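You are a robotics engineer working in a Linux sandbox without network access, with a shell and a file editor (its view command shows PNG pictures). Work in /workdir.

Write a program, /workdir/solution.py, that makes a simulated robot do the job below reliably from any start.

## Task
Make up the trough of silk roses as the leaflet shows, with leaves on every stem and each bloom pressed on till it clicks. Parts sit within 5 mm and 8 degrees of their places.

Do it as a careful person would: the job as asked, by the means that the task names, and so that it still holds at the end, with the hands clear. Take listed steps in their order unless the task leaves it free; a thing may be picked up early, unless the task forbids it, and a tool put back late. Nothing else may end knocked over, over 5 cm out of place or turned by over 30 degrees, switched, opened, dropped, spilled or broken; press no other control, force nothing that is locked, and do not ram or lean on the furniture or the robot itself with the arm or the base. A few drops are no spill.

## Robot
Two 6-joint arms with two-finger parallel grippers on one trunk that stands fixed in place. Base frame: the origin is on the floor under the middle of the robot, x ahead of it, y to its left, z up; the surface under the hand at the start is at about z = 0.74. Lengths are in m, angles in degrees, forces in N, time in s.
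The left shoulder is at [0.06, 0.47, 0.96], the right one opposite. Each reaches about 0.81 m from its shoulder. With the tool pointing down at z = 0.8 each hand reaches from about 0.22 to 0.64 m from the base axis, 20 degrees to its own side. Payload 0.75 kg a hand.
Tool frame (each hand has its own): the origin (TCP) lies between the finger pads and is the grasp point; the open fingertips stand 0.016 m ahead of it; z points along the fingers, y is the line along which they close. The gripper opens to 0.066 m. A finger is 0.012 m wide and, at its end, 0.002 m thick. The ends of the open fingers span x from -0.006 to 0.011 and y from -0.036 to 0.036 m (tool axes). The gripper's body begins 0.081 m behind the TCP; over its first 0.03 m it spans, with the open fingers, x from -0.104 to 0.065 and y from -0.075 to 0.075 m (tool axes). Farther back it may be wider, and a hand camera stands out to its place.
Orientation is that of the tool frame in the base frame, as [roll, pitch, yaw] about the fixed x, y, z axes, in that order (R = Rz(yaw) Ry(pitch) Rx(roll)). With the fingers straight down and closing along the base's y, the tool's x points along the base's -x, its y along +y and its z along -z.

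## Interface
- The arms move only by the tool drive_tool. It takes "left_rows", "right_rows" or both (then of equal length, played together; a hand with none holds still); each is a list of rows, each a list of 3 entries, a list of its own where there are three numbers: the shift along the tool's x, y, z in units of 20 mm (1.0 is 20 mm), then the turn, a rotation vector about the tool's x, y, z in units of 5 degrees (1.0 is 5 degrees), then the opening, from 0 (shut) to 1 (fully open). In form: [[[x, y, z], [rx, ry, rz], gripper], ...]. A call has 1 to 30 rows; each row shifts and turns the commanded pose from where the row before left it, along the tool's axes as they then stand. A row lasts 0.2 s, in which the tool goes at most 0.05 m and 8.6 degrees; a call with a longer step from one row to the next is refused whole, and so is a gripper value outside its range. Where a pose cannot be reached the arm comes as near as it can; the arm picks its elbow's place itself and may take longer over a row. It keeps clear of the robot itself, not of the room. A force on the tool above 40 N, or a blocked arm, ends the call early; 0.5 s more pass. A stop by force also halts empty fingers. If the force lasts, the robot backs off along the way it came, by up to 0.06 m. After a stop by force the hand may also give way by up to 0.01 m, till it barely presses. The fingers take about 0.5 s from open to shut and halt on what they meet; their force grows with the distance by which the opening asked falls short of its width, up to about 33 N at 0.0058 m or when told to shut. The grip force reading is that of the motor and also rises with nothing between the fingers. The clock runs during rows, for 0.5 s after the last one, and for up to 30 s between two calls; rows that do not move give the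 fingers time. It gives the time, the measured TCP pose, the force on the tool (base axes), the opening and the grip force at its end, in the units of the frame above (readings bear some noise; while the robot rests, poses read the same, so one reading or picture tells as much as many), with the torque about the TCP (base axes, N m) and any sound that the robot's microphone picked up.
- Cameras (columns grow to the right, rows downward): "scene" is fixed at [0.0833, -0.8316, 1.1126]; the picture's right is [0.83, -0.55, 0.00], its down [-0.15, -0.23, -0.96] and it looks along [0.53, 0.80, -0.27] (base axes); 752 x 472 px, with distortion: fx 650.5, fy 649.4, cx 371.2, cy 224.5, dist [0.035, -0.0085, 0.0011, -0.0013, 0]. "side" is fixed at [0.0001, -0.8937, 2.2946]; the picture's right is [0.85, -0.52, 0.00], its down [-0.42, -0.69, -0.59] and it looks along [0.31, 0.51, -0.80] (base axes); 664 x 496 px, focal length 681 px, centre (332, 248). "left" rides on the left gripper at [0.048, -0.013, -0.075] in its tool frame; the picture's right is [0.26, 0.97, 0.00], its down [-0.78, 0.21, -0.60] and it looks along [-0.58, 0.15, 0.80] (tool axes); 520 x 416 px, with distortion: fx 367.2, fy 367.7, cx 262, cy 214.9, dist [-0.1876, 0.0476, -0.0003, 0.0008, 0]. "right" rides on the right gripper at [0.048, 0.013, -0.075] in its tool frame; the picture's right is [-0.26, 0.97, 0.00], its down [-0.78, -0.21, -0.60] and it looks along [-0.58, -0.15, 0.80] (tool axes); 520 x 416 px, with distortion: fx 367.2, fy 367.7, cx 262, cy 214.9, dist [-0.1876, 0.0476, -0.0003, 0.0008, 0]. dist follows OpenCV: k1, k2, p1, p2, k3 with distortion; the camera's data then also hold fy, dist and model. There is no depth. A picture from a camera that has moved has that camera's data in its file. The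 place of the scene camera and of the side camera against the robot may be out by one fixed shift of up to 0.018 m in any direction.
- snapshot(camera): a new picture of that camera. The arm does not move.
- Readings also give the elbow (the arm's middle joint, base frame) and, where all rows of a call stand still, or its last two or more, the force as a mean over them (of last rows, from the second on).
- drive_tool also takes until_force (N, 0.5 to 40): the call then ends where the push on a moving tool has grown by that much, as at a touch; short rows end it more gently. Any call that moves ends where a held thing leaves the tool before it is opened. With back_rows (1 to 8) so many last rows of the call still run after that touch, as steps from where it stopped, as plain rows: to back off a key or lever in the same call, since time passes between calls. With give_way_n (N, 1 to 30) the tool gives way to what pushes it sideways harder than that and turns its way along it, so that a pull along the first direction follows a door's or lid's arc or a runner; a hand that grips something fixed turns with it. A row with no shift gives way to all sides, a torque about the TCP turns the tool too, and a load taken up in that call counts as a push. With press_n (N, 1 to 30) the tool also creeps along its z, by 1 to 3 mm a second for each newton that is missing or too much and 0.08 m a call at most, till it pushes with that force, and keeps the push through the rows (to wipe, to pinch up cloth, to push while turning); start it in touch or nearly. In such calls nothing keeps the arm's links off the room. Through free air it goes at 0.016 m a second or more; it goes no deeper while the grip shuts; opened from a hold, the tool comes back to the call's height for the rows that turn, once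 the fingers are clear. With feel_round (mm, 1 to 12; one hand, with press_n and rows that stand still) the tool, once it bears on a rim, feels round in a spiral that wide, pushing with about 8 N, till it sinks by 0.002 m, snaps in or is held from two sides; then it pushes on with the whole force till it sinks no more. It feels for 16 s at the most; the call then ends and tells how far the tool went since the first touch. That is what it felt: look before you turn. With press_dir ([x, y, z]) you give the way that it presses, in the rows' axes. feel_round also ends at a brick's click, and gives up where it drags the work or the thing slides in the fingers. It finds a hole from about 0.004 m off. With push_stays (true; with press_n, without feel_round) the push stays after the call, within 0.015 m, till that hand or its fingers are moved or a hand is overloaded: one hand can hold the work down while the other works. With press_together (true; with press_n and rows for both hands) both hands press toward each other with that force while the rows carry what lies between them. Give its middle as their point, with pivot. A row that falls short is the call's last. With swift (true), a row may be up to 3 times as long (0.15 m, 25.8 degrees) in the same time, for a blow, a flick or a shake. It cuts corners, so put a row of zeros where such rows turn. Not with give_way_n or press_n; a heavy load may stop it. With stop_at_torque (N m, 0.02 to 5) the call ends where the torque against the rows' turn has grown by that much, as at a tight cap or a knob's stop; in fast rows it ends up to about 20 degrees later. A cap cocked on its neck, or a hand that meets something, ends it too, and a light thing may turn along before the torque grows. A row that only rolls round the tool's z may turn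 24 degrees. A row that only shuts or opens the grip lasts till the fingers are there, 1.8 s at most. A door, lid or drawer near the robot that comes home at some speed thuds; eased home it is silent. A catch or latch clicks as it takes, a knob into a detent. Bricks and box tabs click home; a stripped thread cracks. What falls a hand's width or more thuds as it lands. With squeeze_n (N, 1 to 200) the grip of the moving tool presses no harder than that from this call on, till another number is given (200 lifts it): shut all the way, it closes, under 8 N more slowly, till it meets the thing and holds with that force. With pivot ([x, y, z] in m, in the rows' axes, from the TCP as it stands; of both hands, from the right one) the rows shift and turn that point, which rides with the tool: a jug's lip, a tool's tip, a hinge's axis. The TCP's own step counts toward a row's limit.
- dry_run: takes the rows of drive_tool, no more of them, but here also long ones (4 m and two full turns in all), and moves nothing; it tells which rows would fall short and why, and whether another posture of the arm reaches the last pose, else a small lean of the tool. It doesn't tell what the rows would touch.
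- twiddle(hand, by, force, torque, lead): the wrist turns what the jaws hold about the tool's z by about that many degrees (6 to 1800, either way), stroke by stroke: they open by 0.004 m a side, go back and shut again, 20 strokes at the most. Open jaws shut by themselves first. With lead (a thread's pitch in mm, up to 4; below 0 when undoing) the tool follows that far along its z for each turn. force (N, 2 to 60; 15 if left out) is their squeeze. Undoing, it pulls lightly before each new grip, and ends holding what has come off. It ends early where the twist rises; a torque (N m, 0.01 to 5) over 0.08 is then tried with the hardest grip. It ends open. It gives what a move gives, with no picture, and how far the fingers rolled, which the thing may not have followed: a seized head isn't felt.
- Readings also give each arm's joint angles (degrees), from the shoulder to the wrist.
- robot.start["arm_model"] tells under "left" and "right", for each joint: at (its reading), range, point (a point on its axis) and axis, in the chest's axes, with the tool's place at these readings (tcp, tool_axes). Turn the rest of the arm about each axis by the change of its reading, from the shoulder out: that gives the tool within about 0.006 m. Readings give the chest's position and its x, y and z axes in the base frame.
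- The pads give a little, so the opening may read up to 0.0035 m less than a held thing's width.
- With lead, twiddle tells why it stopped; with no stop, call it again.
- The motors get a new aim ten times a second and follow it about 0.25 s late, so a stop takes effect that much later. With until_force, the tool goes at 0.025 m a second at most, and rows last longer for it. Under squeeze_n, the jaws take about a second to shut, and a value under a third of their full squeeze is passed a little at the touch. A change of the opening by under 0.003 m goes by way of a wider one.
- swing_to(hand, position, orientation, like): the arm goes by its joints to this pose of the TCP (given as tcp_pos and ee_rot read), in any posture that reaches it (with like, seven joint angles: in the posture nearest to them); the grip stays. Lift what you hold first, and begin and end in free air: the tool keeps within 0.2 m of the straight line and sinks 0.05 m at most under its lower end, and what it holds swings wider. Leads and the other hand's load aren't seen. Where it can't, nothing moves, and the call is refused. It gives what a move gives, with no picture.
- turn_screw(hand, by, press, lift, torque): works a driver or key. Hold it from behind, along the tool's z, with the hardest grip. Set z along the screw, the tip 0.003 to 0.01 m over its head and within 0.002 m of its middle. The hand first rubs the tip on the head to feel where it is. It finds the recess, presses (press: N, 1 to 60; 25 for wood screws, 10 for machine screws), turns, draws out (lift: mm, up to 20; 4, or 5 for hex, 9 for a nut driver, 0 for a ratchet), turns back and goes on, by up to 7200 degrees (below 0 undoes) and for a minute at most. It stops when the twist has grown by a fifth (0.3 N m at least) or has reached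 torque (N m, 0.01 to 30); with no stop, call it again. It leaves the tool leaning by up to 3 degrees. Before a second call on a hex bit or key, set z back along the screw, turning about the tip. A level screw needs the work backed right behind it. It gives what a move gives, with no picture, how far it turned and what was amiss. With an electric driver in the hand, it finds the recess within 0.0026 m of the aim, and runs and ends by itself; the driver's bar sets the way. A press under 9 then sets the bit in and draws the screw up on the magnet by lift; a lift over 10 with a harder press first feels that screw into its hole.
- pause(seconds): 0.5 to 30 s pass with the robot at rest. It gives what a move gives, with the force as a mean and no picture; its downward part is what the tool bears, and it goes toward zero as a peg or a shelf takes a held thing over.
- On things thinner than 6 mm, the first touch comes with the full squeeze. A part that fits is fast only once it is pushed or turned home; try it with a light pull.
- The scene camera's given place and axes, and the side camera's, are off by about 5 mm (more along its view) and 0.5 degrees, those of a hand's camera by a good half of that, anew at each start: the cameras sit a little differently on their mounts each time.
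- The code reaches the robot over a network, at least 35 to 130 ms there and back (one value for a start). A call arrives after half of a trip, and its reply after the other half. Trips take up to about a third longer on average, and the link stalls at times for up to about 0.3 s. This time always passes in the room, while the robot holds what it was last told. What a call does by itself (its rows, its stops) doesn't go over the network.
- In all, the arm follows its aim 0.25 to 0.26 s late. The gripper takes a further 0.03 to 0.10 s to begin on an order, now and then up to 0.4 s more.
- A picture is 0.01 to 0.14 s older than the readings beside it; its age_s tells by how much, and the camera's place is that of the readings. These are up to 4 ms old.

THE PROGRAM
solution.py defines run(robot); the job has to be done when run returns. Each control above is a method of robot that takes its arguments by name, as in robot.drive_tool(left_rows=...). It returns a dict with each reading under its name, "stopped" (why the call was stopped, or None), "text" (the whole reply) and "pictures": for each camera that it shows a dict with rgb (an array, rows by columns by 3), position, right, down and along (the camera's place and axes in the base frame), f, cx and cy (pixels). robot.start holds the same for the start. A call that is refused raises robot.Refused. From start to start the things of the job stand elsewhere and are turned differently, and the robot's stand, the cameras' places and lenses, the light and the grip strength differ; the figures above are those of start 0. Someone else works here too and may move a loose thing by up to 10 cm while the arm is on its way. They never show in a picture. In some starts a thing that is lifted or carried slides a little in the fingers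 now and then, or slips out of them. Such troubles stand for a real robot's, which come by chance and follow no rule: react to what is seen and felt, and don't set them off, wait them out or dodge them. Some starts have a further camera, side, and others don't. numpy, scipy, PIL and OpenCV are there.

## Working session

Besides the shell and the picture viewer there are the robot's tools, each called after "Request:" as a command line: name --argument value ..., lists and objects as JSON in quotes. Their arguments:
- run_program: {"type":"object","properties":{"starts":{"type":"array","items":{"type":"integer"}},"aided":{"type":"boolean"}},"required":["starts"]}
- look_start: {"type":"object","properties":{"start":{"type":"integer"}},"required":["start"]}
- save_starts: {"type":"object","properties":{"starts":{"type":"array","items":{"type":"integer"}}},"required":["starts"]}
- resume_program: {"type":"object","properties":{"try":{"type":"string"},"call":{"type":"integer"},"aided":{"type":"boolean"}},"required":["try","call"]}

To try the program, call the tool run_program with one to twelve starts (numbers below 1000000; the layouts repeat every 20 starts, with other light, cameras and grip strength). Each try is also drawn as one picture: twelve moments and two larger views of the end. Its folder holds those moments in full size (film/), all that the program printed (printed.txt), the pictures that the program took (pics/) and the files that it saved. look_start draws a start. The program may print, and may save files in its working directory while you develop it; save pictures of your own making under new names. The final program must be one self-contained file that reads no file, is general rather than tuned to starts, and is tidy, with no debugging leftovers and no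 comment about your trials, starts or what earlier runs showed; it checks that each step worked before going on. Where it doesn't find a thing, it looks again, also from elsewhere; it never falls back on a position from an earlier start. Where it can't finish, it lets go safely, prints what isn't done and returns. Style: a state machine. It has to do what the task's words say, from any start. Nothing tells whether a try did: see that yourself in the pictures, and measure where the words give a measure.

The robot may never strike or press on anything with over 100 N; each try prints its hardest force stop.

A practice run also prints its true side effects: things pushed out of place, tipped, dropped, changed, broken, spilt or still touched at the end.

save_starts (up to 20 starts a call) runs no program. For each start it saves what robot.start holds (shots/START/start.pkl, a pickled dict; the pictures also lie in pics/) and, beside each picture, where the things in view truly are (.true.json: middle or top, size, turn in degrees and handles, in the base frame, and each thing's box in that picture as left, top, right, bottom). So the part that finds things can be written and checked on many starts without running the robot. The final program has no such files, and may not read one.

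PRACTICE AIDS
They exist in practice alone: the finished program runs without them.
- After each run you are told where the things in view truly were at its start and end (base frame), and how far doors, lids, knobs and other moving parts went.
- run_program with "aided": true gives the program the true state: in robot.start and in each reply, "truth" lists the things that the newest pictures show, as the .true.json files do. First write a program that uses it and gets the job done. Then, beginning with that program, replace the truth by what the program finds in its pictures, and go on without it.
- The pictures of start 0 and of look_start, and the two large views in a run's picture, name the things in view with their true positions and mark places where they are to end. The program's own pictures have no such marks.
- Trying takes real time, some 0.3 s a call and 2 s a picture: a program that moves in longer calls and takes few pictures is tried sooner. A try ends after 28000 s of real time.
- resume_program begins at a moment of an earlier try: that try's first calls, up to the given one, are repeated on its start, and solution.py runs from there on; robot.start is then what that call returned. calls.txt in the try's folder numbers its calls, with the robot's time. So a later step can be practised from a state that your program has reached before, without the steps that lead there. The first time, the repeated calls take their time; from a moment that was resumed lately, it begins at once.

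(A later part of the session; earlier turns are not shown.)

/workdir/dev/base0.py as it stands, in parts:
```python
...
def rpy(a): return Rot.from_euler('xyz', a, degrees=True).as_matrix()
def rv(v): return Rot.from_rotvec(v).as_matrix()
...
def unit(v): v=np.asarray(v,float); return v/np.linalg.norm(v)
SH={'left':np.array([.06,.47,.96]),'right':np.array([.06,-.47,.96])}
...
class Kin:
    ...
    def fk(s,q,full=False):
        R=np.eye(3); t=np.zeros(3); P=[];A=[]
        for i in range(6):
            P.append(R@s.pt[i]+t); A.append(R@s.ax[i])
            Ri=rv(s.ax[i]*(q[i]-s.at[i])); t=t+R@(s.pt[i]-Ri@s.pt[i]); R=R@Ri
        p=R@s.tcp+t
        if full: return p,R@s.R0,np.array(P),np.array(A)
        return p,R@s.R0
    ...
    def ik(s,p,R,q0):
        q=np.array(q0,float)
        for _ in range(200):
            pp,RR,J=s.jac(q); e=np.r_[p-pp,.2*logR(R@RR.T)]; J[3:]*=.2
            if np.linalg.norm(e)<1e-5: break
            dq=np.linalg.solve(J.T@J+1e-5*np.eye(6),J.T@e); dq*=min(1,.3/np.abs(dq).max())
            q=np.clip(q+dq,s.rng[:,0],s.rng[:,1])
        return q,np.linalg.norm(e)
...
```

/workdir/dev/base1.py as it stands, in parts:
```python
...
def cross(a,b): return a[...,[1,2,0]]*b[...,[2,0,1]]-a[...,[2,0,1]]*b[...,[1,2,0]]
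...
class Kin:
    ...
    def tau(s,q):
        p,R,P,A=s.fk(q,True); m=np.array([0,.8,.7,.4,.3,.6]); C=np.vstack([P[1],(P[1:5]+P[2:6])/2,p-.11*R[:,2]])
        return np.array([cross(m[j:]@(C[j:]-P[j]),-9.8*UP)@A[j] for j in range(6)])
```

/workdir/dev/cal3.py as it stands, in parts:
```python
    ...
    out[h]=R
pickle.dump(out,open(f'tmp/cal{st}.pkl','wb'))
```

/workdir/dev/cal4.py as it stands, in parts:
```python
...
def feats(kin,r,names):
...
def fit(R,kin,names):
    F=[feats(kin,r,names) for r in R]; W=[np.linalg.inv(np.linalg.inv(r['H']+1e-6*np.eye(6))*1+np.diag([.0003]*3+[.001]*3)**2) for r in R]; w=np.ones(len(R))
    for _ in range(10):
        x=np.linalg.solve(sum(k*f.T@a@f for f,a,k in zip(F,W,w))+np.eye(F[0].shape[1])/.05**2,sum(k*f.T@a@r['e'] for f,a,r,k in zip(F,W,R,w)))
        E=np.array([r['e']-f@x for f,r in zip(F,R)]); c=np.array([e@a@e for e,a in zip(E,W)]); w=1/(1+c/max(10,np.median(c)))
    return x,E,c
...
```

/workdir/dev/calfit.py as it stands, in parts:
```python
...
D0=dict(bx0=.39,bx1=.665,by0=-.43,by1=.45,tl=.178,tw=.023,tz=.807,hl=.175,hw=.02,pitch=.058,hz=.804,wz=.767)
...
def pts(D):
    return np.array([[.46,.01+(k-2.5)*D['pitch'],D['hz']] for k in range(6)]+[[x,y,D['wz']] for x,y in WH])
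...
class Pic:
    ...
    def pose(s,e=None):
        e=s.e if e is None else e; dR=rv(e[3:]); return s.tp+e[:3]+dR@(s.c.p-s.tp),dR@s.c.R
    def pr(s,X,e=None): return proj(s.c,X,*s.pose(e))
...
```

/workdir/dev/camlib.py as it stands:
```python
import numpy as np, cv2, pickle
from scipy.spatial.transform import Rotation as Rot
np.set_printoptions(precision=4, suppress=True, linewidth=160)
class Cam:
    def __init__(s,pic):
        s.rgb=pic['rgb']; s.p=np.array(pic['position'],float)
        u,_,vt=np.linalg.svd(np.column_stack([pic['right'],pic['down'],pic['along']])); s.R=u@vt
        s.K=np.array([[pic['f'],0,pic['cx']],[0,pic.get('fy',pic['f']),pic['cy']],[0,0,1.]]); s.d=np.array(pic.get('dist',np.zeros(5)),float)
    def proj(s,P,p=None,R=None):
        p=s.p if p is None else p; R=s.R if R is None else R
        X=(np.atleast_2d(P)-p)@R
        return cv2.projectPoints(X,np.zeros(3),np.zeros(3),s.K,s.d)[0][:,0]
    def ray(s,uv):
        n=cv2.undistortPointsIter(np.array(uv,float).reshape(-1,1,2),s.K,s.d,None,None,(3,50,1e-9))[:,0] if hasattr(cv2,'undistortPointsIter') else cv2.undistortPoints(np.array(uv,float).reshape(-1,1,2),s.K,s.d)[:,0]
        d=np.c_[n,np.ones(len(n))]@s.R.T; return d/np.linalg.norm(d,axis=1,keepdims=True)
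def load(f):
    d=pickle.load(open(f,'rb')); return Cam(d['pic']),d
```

View /workdir/tmp/a.png

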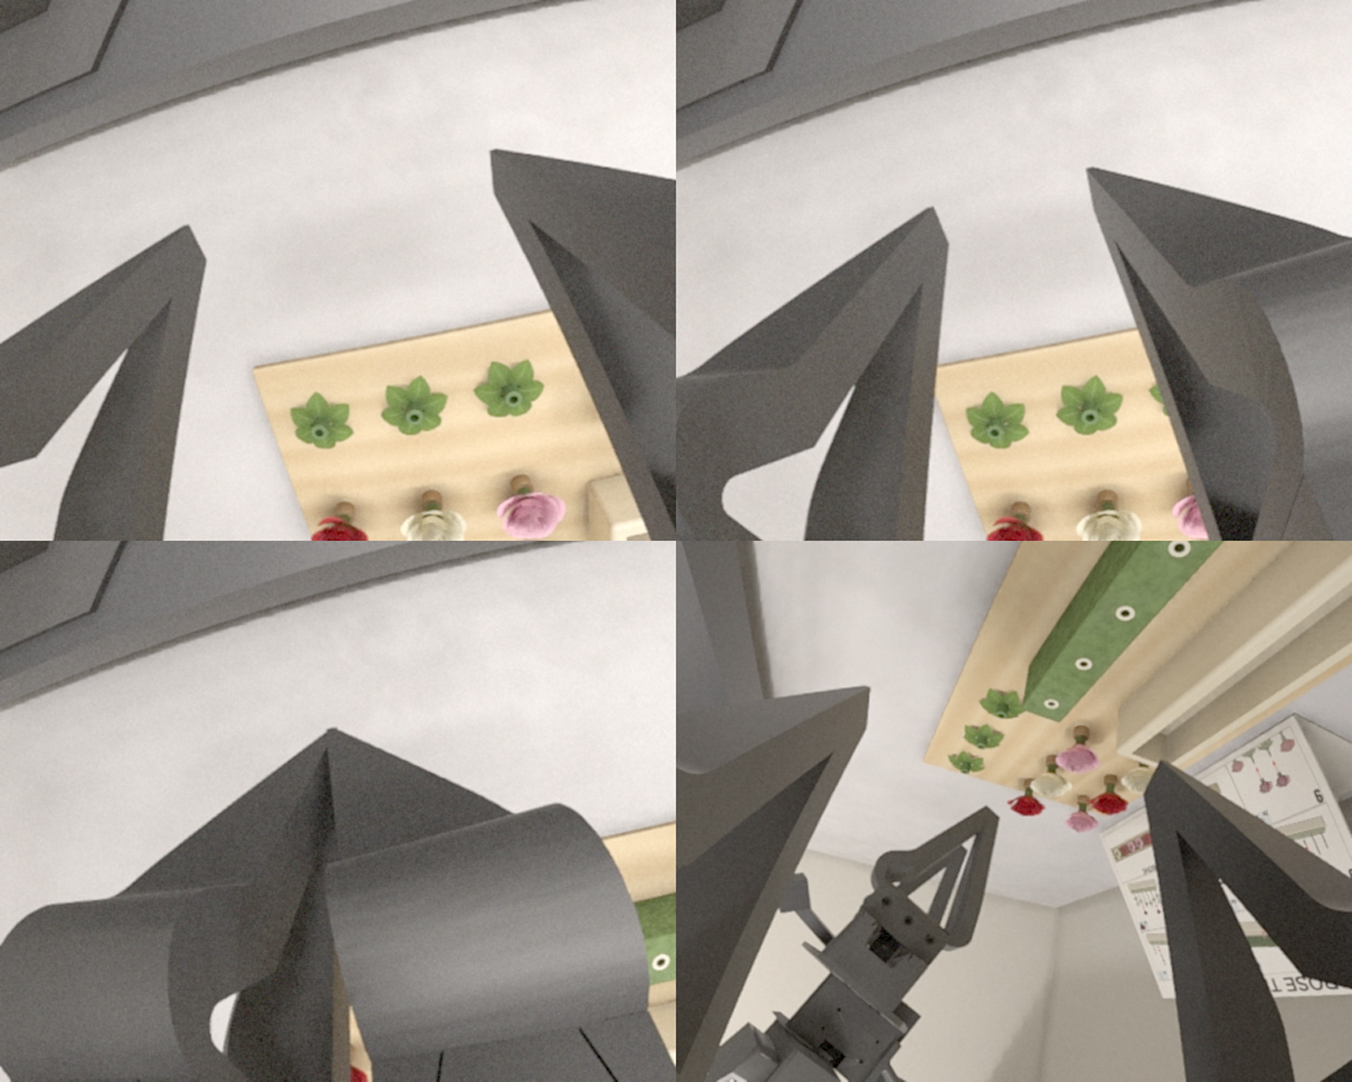

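```bash
cd /workdir; cat > dev/v1.py <<'E'
from calfit import *
rows=[]
for st in range(4):
    cal=pickle.load(open(f'tmp/cal{st}.pkl','rb')); E=[];W=[]
    for h in cal:
        for r in cal[h]:
            if r['inl']<.85: continue
            p=Pic(r['f']); p.e=r['e']; c,R=p.pose()
            for k,X in enumerate(pts(dict(D0,pitch=.06))):
                u=p.pr(X[None])[0]; d=np.linalg.norm(X-c)
                if not(30<u[0]<490 and 30<u[1]<170) or (X-c)@R[:,2]<.05: continue
                w=int(.016*367/d)+2; im=cv2.getRectSubPix(p.c.rgb,(2*w,2*w),tuple(u))[:,:,::-1]; im=cv2.resize(im,(120,120),interpolation=cv2.INTER_CUBIC)
                el=np.degrees(np.arcsin((c[2]-X[2])/d)); cv2.putText(im,f'{d:.2f} {el:.0f}',(2,12),0,.4,(0,255,255),1); (E if k<6 else W).append((d,im))
    for L in(E,W):
        L.sort(key=lambda a:a[0]); rows.append(np.hstack([L[i][1] for i in (np.linspace(0,.9,11)**2*len(L)).astype(int)]))
cv2.imwrite('tmp/a.png',np.vstack(rows))
E
cd dev; cat cal3.py | head -30; cd ..; PYTHONPATH=dev python dev/v1.py
```

```text
from calfit import *
import json
D=json.load(open('dev/D.json')); st=int(sys.argv[1]); out={}
for h in('left','right'):
    L=loadset(f'runs/004_start{st}',h); R=[]
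    for p in L:
        p.coarse(D); p.fit(D,(10,6,3,2))
        r=p.res(D,p.e)
        if len(r)<30: continue
        J=np.array([(p.res(D,p.e+1e-6*np.eye(6)[i])-r)/1e-6 for i in range(6)]).T/np.sqrt(1+(r/.7)**2)[:,None]
        R.append(dict(e=p.e,H=J.T@J,q=p.q,tp=p.tp,tR=p.tR,inl=p.inl,n=p.n,sd=p.sd,f=p.f))
    out[h]=R
pickle.dump(out,open(f'tmp/cal{st}.pkl','wb'))Traceback (most recent call last):
  File "/workdir/dev/v1.py", line 1, in <module>
    from calfit import *
  File "/workdir/dev/calfit.py", line 2, in <module>
    from camlib import *
  File "/workdir/dev/camlib.py", line 1, in <module>
    import numpy as np, cv2, pickle
ModuleNotFoundError: No module named 'cv2'
```

View /workdir/tmp/a.png

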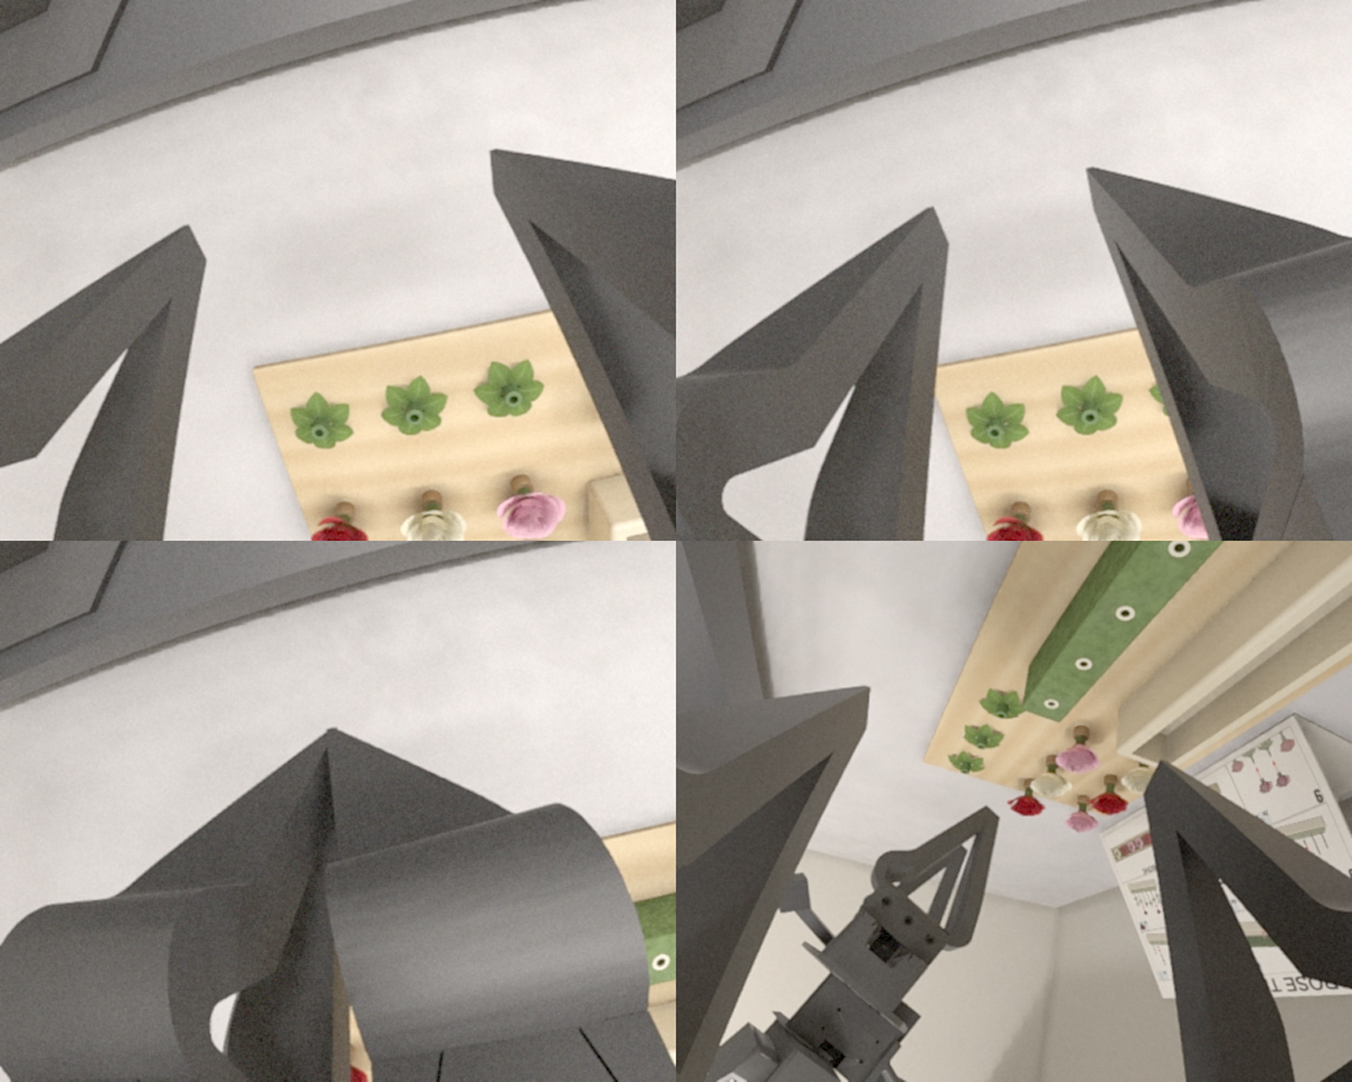

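```bash
cd /workdir; rm tmp/a.png; python dev/v1.py && ls -la tmp/a.png
```

```text
-rw-r--r-- 1 agent agent 1369960 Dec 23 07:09 tmp/a.png
```

View /workdir/tmp/a.png

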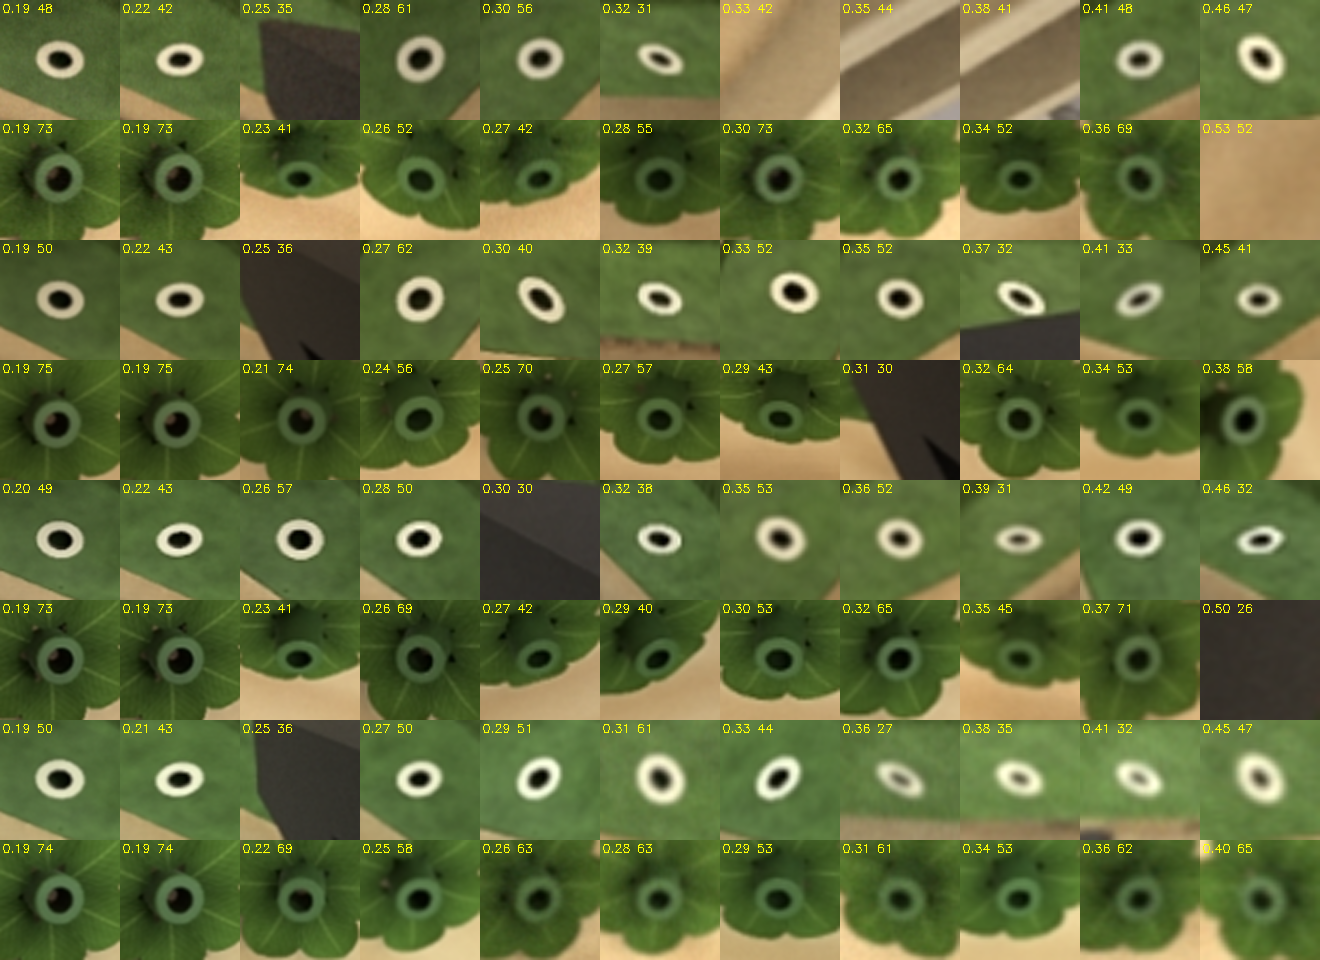

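```bash
cd /workdir; cat > dev/vis1.py <<'E'
from base1 import *
from scipy.ndimage import map_coordinates, maximum_filter
class View:
    def __init__(s,pic):
        s.im=pic['rgb'].astype(np.float32); s.K=np.array([[pic['f'],0,pic['cx']],[0,pic.get('fy',pic['f']),pic['cy']],[0,0,1.]]); s.d=np.array(pic.get('dist',np.zeros(5)),float)
        u,_,vt=np.linalg.svd(np.column_stack([pic['right'],pic['down'],pic['along']])); s.R=u@vt; s.p=np.array(pic['position'],float)
    def project(s,X):
        x=(X-s.p)@s.R; z=np.maximum(x[...,2],1e-4); a=x[...,0]/z; b=x[...,1]/z; r2=a*a+b*b; k1,k2,p1,p2,_=s.d; f=1+k1*r2+k2*r2*r2
        u=np.stack([(a*f+2*p1*a*b+p2*(r2+2*a*a))*s.K[0,0]+s.K[0,2],(b*f+p1*(r2+2*b*b)+2*p2*a*b)*s.K[1,1]+s.K[1,2]],-1)
        return np.where((r2<2)[...,None],u,-99)
    def ray(s,u):
        n=cv2.undistortPointsIter(np.array(u,float).reshape(-1,1,2),s.K,s.d,None,None,(3,30,1e-9))[:,0]
        d=np.c_[n,np.ones(len(n))]@s.R.T; return d/np.linalg.norm(d,axis=1,keepdims=True)
    def sample(s,X,im=None):
        u=s.project(X).astype(np.float32); return cv2.remap(s.im if im is None else im,u[...,0],u[...,1],cv2.INTER_LINEAR,borderMode=cv2.BORDER_CONSTANT)
def grid(x,y,z): return np.stack(np.broadcast_arrays(x[:,None],y[None,:],z),-1)
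def ring_template(step,outer,ring,rest):
    k=np.arange(-int(.009/step),int(.009/step)+1)*step; r=np.hypot(k[:,None],k); soft=lambda a:np.clip((r-a)/.0014+.5,0,1)
    return (soft(.0034)*ring+soft(outer)*(rest-ring)).astype(np.float32)
def peak(m):
    i,j=np.unravel_index(m.argmax(),m.shape)
    if not(0<i<m.shape[0]-1 and 0<j<m.shape[1]-1): return None
    return np.array([i+.5*(m[i-1,j]-m[i+1,j])/(m[i-1,j]-2*m[i,j]+m[i+1,j]),j+.5*(m[i,j-1]-m[i,j+1])/(m[i,j-1]-2*m[i,j]+m[i,j+1])])
def rings(v,kind,z):
    outer,rest,ch={'eyelet':(.0066,.3,[0,0,1]),'hub':(.0062,.45,[0,.4,.6])}[kind]
    h=v.p[2]-z; reach=min(h/np.tan(24*DEG),np.sqrt(max(.55**2-h*h,1e-4))); step=.001
    x=np.arange(max(.25,v.p[0]-reach),min(.8,v.p[0]+reach),step); y=np.arange(v.p[1]-reach,v.p[1]+reach,step)
    if min(len(x),len(y))<30: return []
    grey=v.im@np.float32(ch); T=ring_template(step,outer,1,rest); n=len(T)//2
    m=cv2.matchTemplate(v.sample(grid(x,y,z),grey),T,cv2.TM_CCOEFF_NORMED); out=[]
    a=np.arange(24)*15*DEG; circle=np.c_[np.cos(a),np.sin(a),0*a]; fine=np.arange(-28,29)*.0004; Tf=ring_template(.0004,outer,1,rest)
    for i,j in np.argwhere((m>.45)&(m==maximum_filter(m,9))):
        c=np.array([x[i+n],y[j+n],z])
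        if np.hypot(*(c-v.p)[:2])>reach: continue
        hole,ring,around=v.sample(c+circle*np.array([.0012,.005,.0095])[:,None,None])+6
        green=(around[:,1]/np.maximum(around[:,0],around[:,2])>1.08).mean()
        if green<.85 or around.min()<6.5: continue
        white=np.median(ring[:,0])/np.median(around[:,0])
        if (white>1.5)!=(kind=='eyelet') or np.percentile(ring[:,1],10)<1.15*hole[:,1].mean(): continue
        mf=cv2.matchTemplate(v.sample(c+grid(fine,fine,0),grey),Tf,cv2.TM_CCOEFF_NORMED); pk=peak(mf)
        if pk is None: continue
        c[:2]+=(pk-(len(mf)-1)/2)*.0004; out.append((c,mf.max(),white))
    return out
E
cat > dev/v2.py <<'E'
from vis1 import *
import calfit,glob,json
out={}
for st in range(4):
    cal=pickle.load(open(f'tmp/cal{st}.pkl','rb'))
    for h in cal:
        L=[];t0=time.time()
        for f in sorted(glob.glob(f'runs/004_start{st}/p_*_{h}.pkl')):
            d=pickle.load(open(f,'rb')); v=View(d['pic']); o=[]
            for kind,z in(('eyelet',.804),('hub',.767)):
                for c,sc,w in rings(v,kind,z): o.append((kind,c,sc,w,v.project(c)))
            v.im=None; L.append((f,v,d['state'],o))
        out[st,h]=L; print(st,h,sum(len(l[3]) for l in L),(time.time()-t0)/len(L))
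pickle.dump(out,open('tmp/det.pkl','wb'))
P=calfit.pts(dict(calfit.D0,pitch=.06))
for kind in('eyelet','hub'):
    A=np.array([(np.linalg.norm(P[:,:2]-o[1][:2],axis=1).min(),o[2],o[3],np.linalg.norm(o[1]-l[1].p)) for L in out.values() for l in L for o in l[3] if o[0]==kind])
    print(kind,len(A))
    for lo in np.arange(.4,1,.05): m=(A[:,1]>lo)&(A[:,1]<lo+.05); print('  %.2f'%lo,m.sum(),(A[m,0]>.03).sum(), np.percentile(A[m,2],[0,50,100]) if m.any() else '')
E
python dev/v2.py
```

```text
0 left 124 0.09345775180392796
0 right 94 0.09566428396436903
1 left 121 0.10798423555162218
1 right 89 0.099939759572347
2 left 147 0.09583637449476454
2 right 95 0.09686022334628636
3 left 143 0.10288466877407498
3 right 97 0.09553044107225206
eyelet 674
  0.40 0 0 
  0.45 0 0 
  0.50 0 0 
  0.55 1 1 [1.9147 1.9147 1.9147]
  0.60 5 3 [1.5485 1.8989 1.9971]
  0.65 12 5 [1.5019 1.9071 2.0314]
  0.70 34 9 [1.5029 1.9606 2.2136]
  0.75 53 7 [1.5044 2.062  2.3667]
  0.80 108 6 [1.5158 2.1971 2.6294]
  0.85 158 6 [1.5023 2.3024 2.8359]
  0.90 206 10 [2.1017 2.4084 2.79  ]
  0.95 97 1 [2.2418 2.4859 2.8087]
hub 236
  0.40 0 0 
  0.45 0 0 
  0.50 1 0 [1.2066 1.2066 1.2066]
  0.55 4 0 [1.1012 1.1528 1.2694]
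  0.60 6 1 [1.1454 1.2248 1.4874]
  0.65 6 0 [1.1457 1.1889 1.279 ]
  0.70 12 0 [1.1516 1.2119 1.3165]
  0.75 13 0 [1.1457 1.2359 1.4321]
  0.80 31 0 [1.1778 1.2986 1.4478]
  0.85 115 2 [1.2185 1.3715 1.4964]
  0.90 48 0 [1.2917 1.4197 1.4997]
  0.95 0 0 
```

```bash
cd /workdir; sed -i "s/if (white>1.5)!=(kind=='eyelet')/if (white>1.75)!=(kind=='eyelet')/" dev/vis1.py; python dev/v2.py | tail -26 | head -14; cat > dev/ba1.py <<'E'
from vis1 import *
from cal4 import feats,fit
import calfit
from scipy.optimize import least_squares
import base0
det=pickle.load(open('tmp/det.pkl','rb')); P0=calfit.pts(dict(calfit.D0,pitch=.06))
SIG={'off':[2*DEG]*6,'mount':[.003]*3+[.4*DEG]*3,'mountw':[.01]*3+[3*DEG]*3,'shift':[.006]*3,'tilt':[.01]*2,'grav':[.2*DEG]*4,'len':[.002]*2,'f':[.02],'cxy':[.01]*2,'k':[.02],'gain':[.01]*6,'sin':[.01]*12,'axes':[.005]*8,'gsign':[.3*DEG]*2}
def prep(st):
    start=pickle.load(open(f'shots/{st}/start.pkl','rb')); cal=pickle.load(open(f'tmp/cal{st}.pkl','rb')); out={}
    for h in SH:
        kin=Kin(start,h); R=[r for r in cal[h] if r['inl']>.85 and r['sd'][:3].max()<.0015 and np.abs(r['e'][:3]).max()<.025]; k0=base0.Kin(start,h); x=fit(R,k0,['off','tool','base'])[0]; O=[]
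        for f,v,s,o in det[st,h]:
            tp=np.array(s[h+'_tcp_pos']); tR=rpy(s[h+'_ee_rot']); q=kin.ik(tp,tR,np.radians(np.array(s[h+'_joint angles'])[IDX]))[0]
            e=feats(k0,dict(tp=tp,tR=tR,q=q),['off','tool','base'])@x; dR=rv(e[3:]); p=tp+e[:3]+dR@(v.p-tp); ks=[];ns=[]
            for kind,c,sc,w,u in o:
                d=dR@(c-v.p); X=p+d*(c[2]-p[2])/d[2]; k=np.linalg.norm(P0-X,axis=1).argmin()
                if np.linalg.norm(P0[k]-X)<.015 and sc>.7: ks.append(k); n=(c-v.p)@v.R; ns.append(n[:2]/n[2])
            if ks: O.append(dict(q=q,k=np.array(ks),n=np.array(ns),mp=tR.T@(v.p-tp),mR=tR.T@v.R,tau=kin.tau(q),f=f))
        out[h]=kin,O
    return out
def cam(kin,o,x):
    q=o['q']+x.get('off',0)
    if 'grav' in x: q=q+np.r_[0,x['grav']*o['tau'][1:5],0]
    if 'gsign' in x: q=q+np.r_[0,0,0,x['gsign']*np.tanh(o['tau'][3:5]/.05),0]
    if 'gain' in x: q=q+x['gain']*o['q']
    if 'sin' in x: q=q+x['sin'][:6]*np.sin(o['q'])+x['sin'][6:]*np.cos(o['q'])
    p,R,P,A=kin.fk(q,True)
    if 'len' in x: p=p+x['len'][0]*unit(P[2]-P[1])+x['len'][1]*unit(P[4]-P[2])
    if 'axes' in x:
        for i,(j,a) in enumerate([(4,np.cross(A[3],A[4])),(5,np.cross(A[4],A[5])),(3,A[2]),(3,np.cross(A[2],A[3])),(2,unit(P[2]-P[1])),(2,np.cross(A[2],unit(P[2]-P[1]))),(1,np.cross(A[0],A[1]))]):
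            d=rv(a*x['axes'][i]); p=P[j]+d@(p-P[j]); R=d@R
    m=x.get('mount',x.get('mountw',np.zeros(6))); p=p+R@(o['mp']+m[:3]); R=R@rv(m[3:])@o['mR']
    if 'tilt' in x: d=rv(np.r_[x['tilt'],0]); p=P[1]+d@(p-P[1]); R=d@R
    return p+x.get('shift',0),R
def solve(D,h,names):
    kin,O=D[h]; sig=np.concatenate([SIG[n] for n in names]); cut=np.cumsum([len(SIG[n]) for n in names])[:-1]
    def res(z):
        x=dict(zip(names,np.split(z*sig,cut))); r=[]
        for o in O:
            p,R=cam(kin,o,x); X=(P0[o['k']]-p)@R; n=X[:,:2]/X[:,2:]
            n=n*(1+x.get('f',0)+x.get('k',0)*(n*n).sum(1,keepdims=True))+x.get('cxy',0); r.append(((n-o['n'])*367/.3).ravel())
        return np.r_[np.concatenate(r),z]
    z=least_squares(res,np.zeros(len(sig)),max_nfev=8).x; o=least_squares(res,z,loss='soft_l1',f_scale=2,max_nfev=8); r=o.fun[:-len(sig)]*.3
    return dict(zip(names,np.split(o.x*sig,cut))),r
if __name__=='__main__':
  for st in range(4):
    D=prep(st)
    for h in SH:
        s=f'{st} {h[0]} '
        for ex in([],['shift'],['grav'],['shift','tilt'],['shift','grav'],['shift','f','cxy','k'],['shift','len'],['shift','gain'],['shift','axes'],['shift','gsign']):
            x,r=solve(D,h,['off','mountw']+ex); s+=' %s %.2f |'%('+'.join(e[:2] for e in ex),np.percentile(np.abs(r),68))
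        print(s,flush=True)
E
time python dev/ba1.py
```

```text
eyelet 655
  0.40 0 0 
  0.45 0 0 
  0.50 0 0 
  0.55 1 1 [1.9147 1.9147 1.9147]
  0.60 4 3 [1.8648 1.8999 1.9971]
  0.65 10 5 [1.7757 1.9339 2.0314]
  0.70 26 9 [1.8023 1.9957 2.2136]
  0.75 49 7 [1.8717 2.0732 2.3667]
  0.80 105 6 [1.9298 2.2    2.6294]
  0.85 157 6 [1.9441 2.3026 2.8359]
  0.90 206 10 [2.1017 2.4084 2.79  ]
  0.95 97 1 [2.2418 2.4859 2.8087]
hub 381
0 l   0.38 | sh 0.23 | gr 0.32 | sh+ti 0.20 | sh+gr 0.21 | sh+f+cx+k 0.22 | sh+le 0.23 | sh+ga 0.19 | sh+ax 0.21 | sh+gs 0.23 |
0 r   0.25 | sh 0.17 | gr 0.19 | sh+ti 0.16 | sh+gr 0.15 | sh+f+cx+k 0.17 | sh+le 0.17 | sh+ga 0.16 | sh+ax 0.15 | sh+gs 0.16 |
1 l   0.92 | sh 0.31 | gr 0.72 | sh+ti 0.21 | sh+gr 0.31 | sh+f+cx+k 0.31 | sh+le 0.30 | sh+ga 0.31 | sh+ax 0.23 | sh+gs 0.31 |
1 r   0.69 | sh 0.23 | gr 0.48 | sh+ti 0.23 | sh+gr 0.23 | sh+f+cx+k 0.22 | sh+le 0.23 | sh+ga 0.24 | sh+ax 0.17 | sh+gs 0.23 |
2 l   0.44 | sh 0.18 | gr 0.38 | sh+ti 0.17 | sh+gr 0.17 | sh+f+cx+k 0.17 | sh+le 0.17 | sh+ga 0.17 | sh+ax 0.17 | sh+gs 0.17 |
2 r   0.77 | sh 0.19 | gr 0.65 | sh+ti 0.18 | sh+gr 0.20 | sh+f+cx+k 0.18 | sh+le 0.19 | sh+ga 0.19 | sh+ax 0.18 | sh+gs 0.19 |
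3 l   0.66 | sh 0.21 | gr 0.48 | sh+ti 0.20 | sh+gr 0.19 | sh+f+cx+k 0.19 | sh+le 0.21 | sh+ga 0.20 | sh+ax 0.19 | sh+gs 0.20 |
3 r   0.51 | sh 0.23 | gr 0.35 | sh+ti 0.20 | sh+gr 0.18 | sh+f+cx+k 0.20 | sh+le 0.20 | sh+ga 0.20 | sh+ax 0.18 | sh+gs 0.20 |
real	1m48.402s
user	1m48.500s
sys	0m0.052s
```

```bash
cd /workdir; cat > dev/ba2.py <<'E'
from ba1 import *
out={}
for st in range(4):
    D=prep(st)
    for h in SH:
        for ex in(['shift'],['shift','tilt','grav']):
            x,r=solve(D,h,['off','mountw']+ex); out[st,h,len(ex)]=x
            print(st,h[0],'off',(x['off']/DEG).round(2),'mount',(x['mountw'][:3]*1e3).round(1),(x['mountw'][3:]/DEG).round(2),'shift',(x['shift']*1e3).round(1),*([(x['tilt']/DEG).round(2),(x['grav']/DEG).round(2)] if len(ex)>1 else []),'%.2f'%np.percentile(np.abs(r),68),flush=True)
pickle.dump(out,open('tmp/x.pkl','wb'))
print(np.mean([o['mp'] for o in D['left'][1]],0),np.mean([o['mp'] for o in D['right'][1]],0),np.std([o['mp'] for o in D['right'][1]],0))
for h in SH: print(Rot.from_matrix([o['mR'] for o in D[h][1]]).mean().as_rotvec())
E
python dev/ba2.py
```

```text
0 l off [ 1.38  0.66 -0.16 -4.05 -0.69  2.27] mount [ 3.  -2.8 -3.5] [-0.06 -0.38 -3.55] shift [-0.2 -2.   2.9] 0.23
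0 l off [ 1.31  0.18  0.22 -4.05 -0.66  2.25] mount [ 2.6 -2.6 -3.8] [-0.03 -0.29 -3.57] shift [-2.1 -3.  -2.6] [ 0.13 -0.55] [ 0.02 -0.05  0.04 -0.  ] 0.16
0 r off [-0.12  0.12  0.19  0.45 -0.79  0.01] mount [2.3 0.7 0.2] [ 0.16 -0.47 -0.38] shift [-0.  -0.9  1.3] 0.17
0 r off [-0.16 -0.01  0.22  0.46 -0.84  0.15] mount [2.3 0.5 0.5] [ 0.16 -0.46 -0.53] shift [-1.2 -0.5 -0.8] [-0.02 -0.34] [0.01 0.02 0.01 0.08] 0.16
1 l off [ 1.27  0.49  0.41 -3.61  0.31 -0.09] mount [0.4 2.2 3.9] [-0.01 -0.2   0.58] shift [ 5.9 -1.   3.4] 0.31
1 l off [ 1.12 -0.21  0.67 -3.61  0.34 -0.14] mount [0.9 2.4 4.4] [ 0.03 -0.26  0.53] shift [ 2.7 -3.  -4. ] [ 0.3  -0.82] [ 0.01 -0.01  0.07  0.02] 0.20
1 r off [-0.02 -0.3  -0.24  0.07  1.64 -1.19] mount [ 0.7  1.3 -0.9] [-0.12 -0.05 -1.92] shift [ 3.5  0.5 -3.9] 0.23
1 r off [ 0.02 -0.85  0.05  0.06  1.7  -1.48] mount [ 0.6  1.6 -1.8] [-0.13 -0.02 -1.6 ] shift [ 5.5  0.8 -3. ] [-0.16  0.55] [ 0.02 -0.04 -0.22 -0.13] 0.22
2 l off [-0.57 -0.1   0.35  1.99  0.18 -0.53] mount [ 2.5 -1.5 -4.3] [-0.33  0.04 -1.22] shift [3.  1.1 0.4] 0.18
2 l off [-0.6  -0.19  0.33  1.99  0.19 -0.29] mount [ 2.4 -1.2 -4.9] [-0.33  0.06 -0.98] shift [ 1.9  0.8 -3. ] [-0.03 -0.37] [ 0.01  0.01 -0.16 -0.1 ] 0.16
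2 r off [-0.44 -0.34 -0.28  1.33 -1.08 -0.31] mount [ 3.8 -2.  -2.1] [ 0.16 -0.55 -0.01] shift [-7.3 -1.1 -3.9] 0.19
2 r off [-0.43 -0.33 -0.34  1.34 -1.04 -0.18] mount [ 3.9 -2.  -2.5] [ 0.16 -0.56 -0.15] shift [-6.3 -1.2 -1.6] [-0.05  0.42] [-0.01 -0.   -0.14 -0.05] 0.18
3 l off [-0.59  0.13 -0.54  1.69 -0.43  1.65] mount [-2.  -2.  -1.1] [ 0.    0.17 -1.81] shift [-4.5 -0.  -2. ] 0.21
3 l off [-0.61  0.28 -0.52  1.69 -0.42  1.83] mount [-2.4 -1.9 -1.8] [ 0.    0.26 -1.64] shift [-5.9  0.1 -5.5] [-0.12 -0.47] [ 0.   -0.02 -0.11 -0.08] 0.18
3 r off [ 0.21  0.14 -0.02 -0.36  1.22  0.63] mount [-3.2 -1.7  2.7] [-0.03  0.09  1.55] shift [ 3.4 -0.2 -0.6] 0.23
3 r off [ 0.17 -0.18 -0.01 -0.37  1.32  0.83] mount [-2.6 -1.9  2.2] [-0.07 -0.02  1.34] shift [ 3.3  0.8 -2. ] [-0.26  0.07] [-0.   -0.   -0.19 -0.23] 0.18
[ 0.0477 -0.0122 -0.0754] [ 0.0481  0.012  -0.075 ] [0.0003 0.0002 0.0002]
[-0.5443 -0.4187  1.2659]
[-0.4489 -0.5837  1.7602]
```

```bash
cd /workdir; cat > dev/fg1.py <<'E'
from vis1 import *
import glob
from scipy.optimize import least_squares
X=pickle.load(open('tmp/x.pkl','rb'))
MP={'left':np.array([.048,-.0125,-.075]),'right':np.array([.048,.0125,-.075])}
MR={'left':rv([-0.5443,-0.4187,1.2659]),'right':rv([-0.4489,-0.5837,1.7602])}
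cases=[]
def mk(st,h,pics,w):
    v=View(pics[0]); v.im=np.max([cv2.GaussianBlur(p['rgb'].astype(np.float32).mean(2),(0,0),.7) for p in pics],0) if len(pics)>1 else cv2.GaussianBlur(v.im.mean(2),(0,0),.7)
    m=X[st,h,3]['mountw']; cases.append(dict(st=st,h=h,v=v,w=w,p=rv([0,0,-m[5]])@(MP[h]+m[:3]),R=rv([m[3],m[4],0])@MR[h]))
for st in range(4):
    for h in SH:
        D=[pickle.load(open(f,'rb')) for f in sorted(glob.glob(f'runs/004_start{st}/p_*_{h}.pkl'))[:15]]; mk(st,h,[d['pic'] for d in D],np.mean([d['state'][h+'_gripper_width'] for d in D]))
for st in range(2):
    for h in SH:
        for g in('100','075'):
            d=pickle.load(open(f'runs/005_start{st}/p_g{g}_{h}.pkl','rb')); mk(st,h,[d['pic']],d['state'][h+'_gripper_width'])
c=cases[10]; print(c['st'],c['h'],c['w']); v=c['v']; v.p,v.R=c['p'],c['R']
def on(u,y): d=v.ray(np.array(u)/1.3)[0]; return v.p+d*(y-v.p[1])/d[1]
for u,y in(((188,226),-.035),((205,260),-.033),((163,540),-.033),((491,150),.033),((494,193),.033),((676,540),.033),((0,342),-.05),((676,180),.05)): print(u,on(u,y))
pickle.dump(cases,open('tmp/fing.pkl','wb'))
cv2.imwrite('tmp/a.png',np.vstack([np.hstack([c['v'].im for c in cases[k:k+3]]) for k in(0,3)]))
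E
python dev/fg1.py
```

```text
0 right 0.0661
(188, 226) [ 0.0057 -0.035   0.0191]
(205, 260) [-0.0019 -0.033   0.015 ]
(163, 540) [-0.0147 -0.033  -0.0443]
(491, 150) [0.0092 0.033  0.013 ]
(494, 193) [-0.0011  0.033   0.0141]
(676, 540) [ 0.0007  0.033  -0.0587]
(0, 342) [ 0.0175 -0.05   -0.0275]
(676, 180) [ 0.0159  0.05   -0.0216][ WARN:0@1.077] global loadsave.cpp:1063 imwrite_ Unsupported depth image for selected encoder is fallbacked to CV_8U.
```

View /workdir/tmp/a.png

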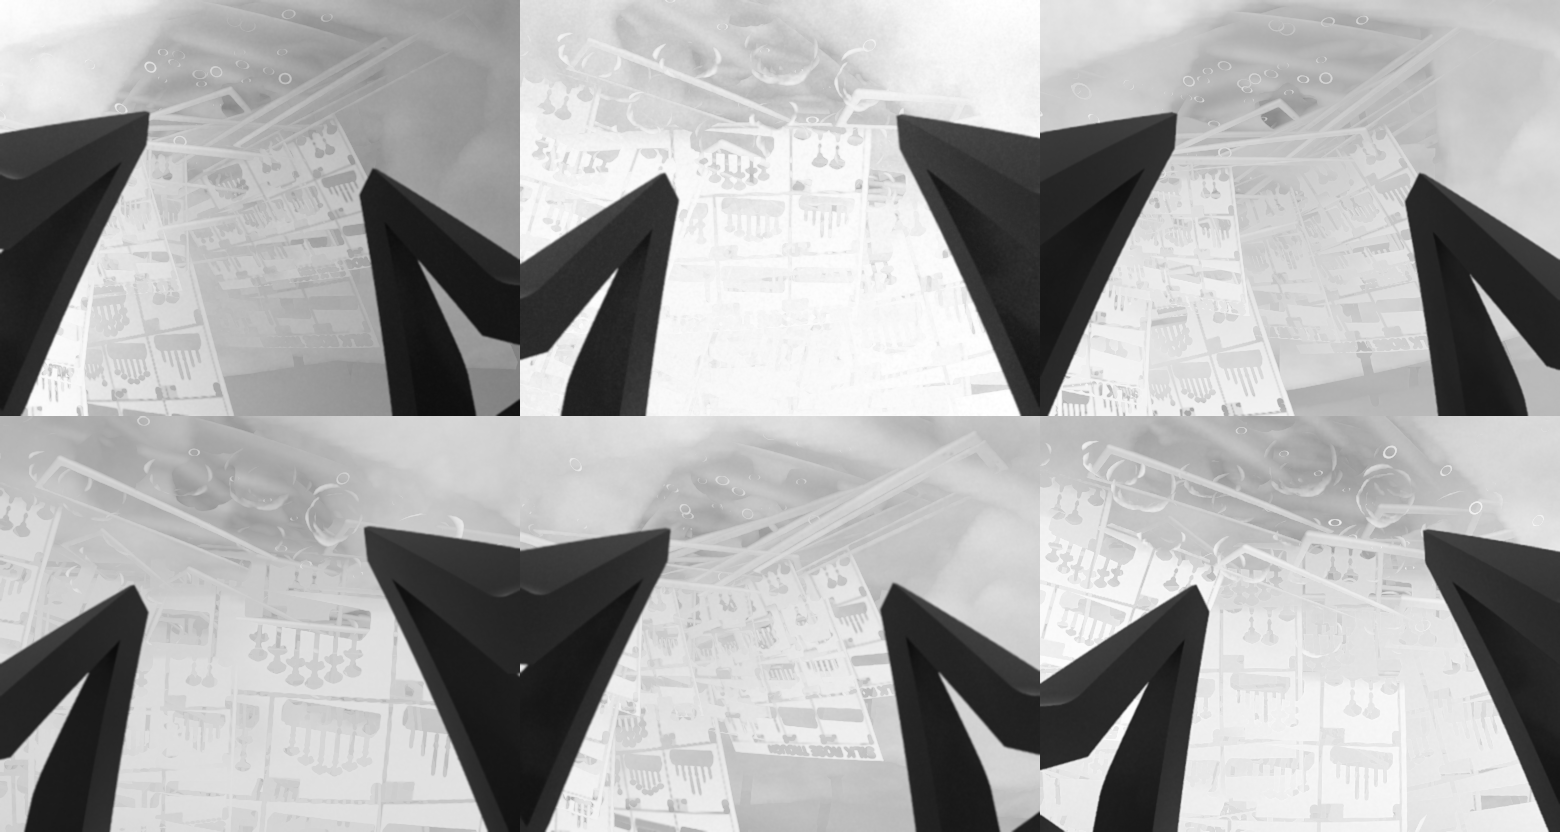

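```bash
cd /workdir; cat > dev/fg2.py <<'E'
from vis1 import *
from scipy.optimize import least_squares
cases=pickle.load(open('tmp/fing.pkl','rb'))
# segments in finger frame: (x, outward, z) at both ends
G=np.array([[.0092,.001,.012,.017,.014,-.022],[.0075,0,.0145,.0,0,.0145],[-.002,0,.011,-.008,0,-.04]]).reshape(3,2,3)
T=np.linspace(0,1,14)
def pts(G,w,sg): P=G[:,:1]+T[None,:,None]*(G[:,1:]-G[:,:1]); return np.stack([P[...,0],sg*(w/2+P[...,1]),P[...,2]],-1)
def setpose(c,m): c['v'].p=c['p']+m[:3]; c['v'].R=rv(m[3:])@c['R']
def measure(c,G,rng):
    v=c['v']; O=[]
    for sg in(-1,1):
        u=v.project(pts(G,c['w'],sg)); d=np.gradient(u,axis=1); N=np.stack([d[...,1],-d[...,0]],-1); N/=np.linalg.norm(N,axis=-1,keepdims=True)
        mid=v.project(np.array([.004,sg*(c['w']/2+.002),0.])); N*=np.sign(((u-mid)*N).sum(-1))[:,:1,None]
        o=np.arange(-rng,rng+.01,.25); U=u[:,:,None]+N[:,:,None]*o[:,None]; f=lambda U:map_coordinates(v.im,[U[...,1],U[...,0]],order=1,mode='nearest')
        r=f(U+N[:,:,None])-f(U-N[:,:,None]); w=np.maximum(r-.6*r.max(-1,keepdims=True),0); k=(w*o).sum(-1)/(w.sum(-1)+1e-9)
        ok=(r.max(-1)>25)&(u[...,0]>4)&(u[...,0]<515)&(u[...,1]<411); O.append((u+N*k[...,None],N,ok))
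    c['O']=O
def res(c,G):
    return np.concatenate([(((c['v'].project(pts(G,c['w'],sg))-u)*N).sum(-1))[ok] for sg,(u,N,ok) in zip((-1,1),c['O'])])
keys=sorted({(c['st'],c['h']) for c in cases}); M=np.zeros((8,6)); G0=G.copy(); sg=np.array([.0006]*3+[.1*DEG,.1*DEG,.3*DEG])
for rng in(14,8,4,3):
    for c in cases: setpose(c,M[keys.index((c['st'],c['h']))]); measure(c,G,rng)
    def f(z):
        G=z[:18].reshape(3,2,3); M=z[18:].reshape(8,6); r=[]
        for c in cases: setpose(c,M[keys.index((c['st'],c['h']))]); r.append(res(c,G))
        return np.r_[np.concatenate(r)/.5,(M/sg).ravel(),((G-G0)/.004).ravel()]
    o=least_squares(f,np.r_[G.ravel(),M.ravel()],loss='soft_l1',x_scale=.001,max_nfev=15); G=o.x[:18].reshape(3,2,3); M=o.x[18:].reshape(8,6); print(rng,np.percentile(np.abs(o.fun[:-66])*.5,[50,68,95]))
print((G*1e3).round(2).tolist())
for k,m in zip(keys,M): print(k,(m[:3]*1e3).round(2),(m[3:]/DEG).round(2))
E
python dev/fg2.py
```

```text
14 [0.0733 0.11   0.2414]
8 [0.0672 0.1032 0.2101]
4 [0.0636 0.0981 0.1993]
3 [0.0633 0.095  0.1909]
[[[8.5, 3.63, 12.76], [15.52, 17.86, -21.03]], [[7.4, 0.13, 15.48], [-0.04, -0.02, 15.18]], [[-3.0, 0.38, 11.58], [-21.16, 5.43, -39.47]]]
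(0, 'left') [-0.27 -0.89 -0.54] [-0.01  0.01 -0.54]
(0, 'right') [ 0.32  0.01 -0.51] [-0.03  0.04  0.16]
(1, 'left') [-0.37 -0.55 -0.51] [-0.   -0.   -0.27]
(1, 'right') [0.02 0.49 0.6 ] [ 0.04  0.05 -0.09]
(2, 'left') [ 0.04 -0.33  0.16] [ 0.02 -0.03 -0.12]
(2, 'right') [ 0.01  0.38 -0.15] [ 0.08  0.01 -0.14]
(3, 'left') [ 0.18 -0.13  0.22] [ 0.02 -0.05  0.21]
(3, 'right') [0.2  0.4  0.61] [ 0.07 -0.02 -0.14]
```

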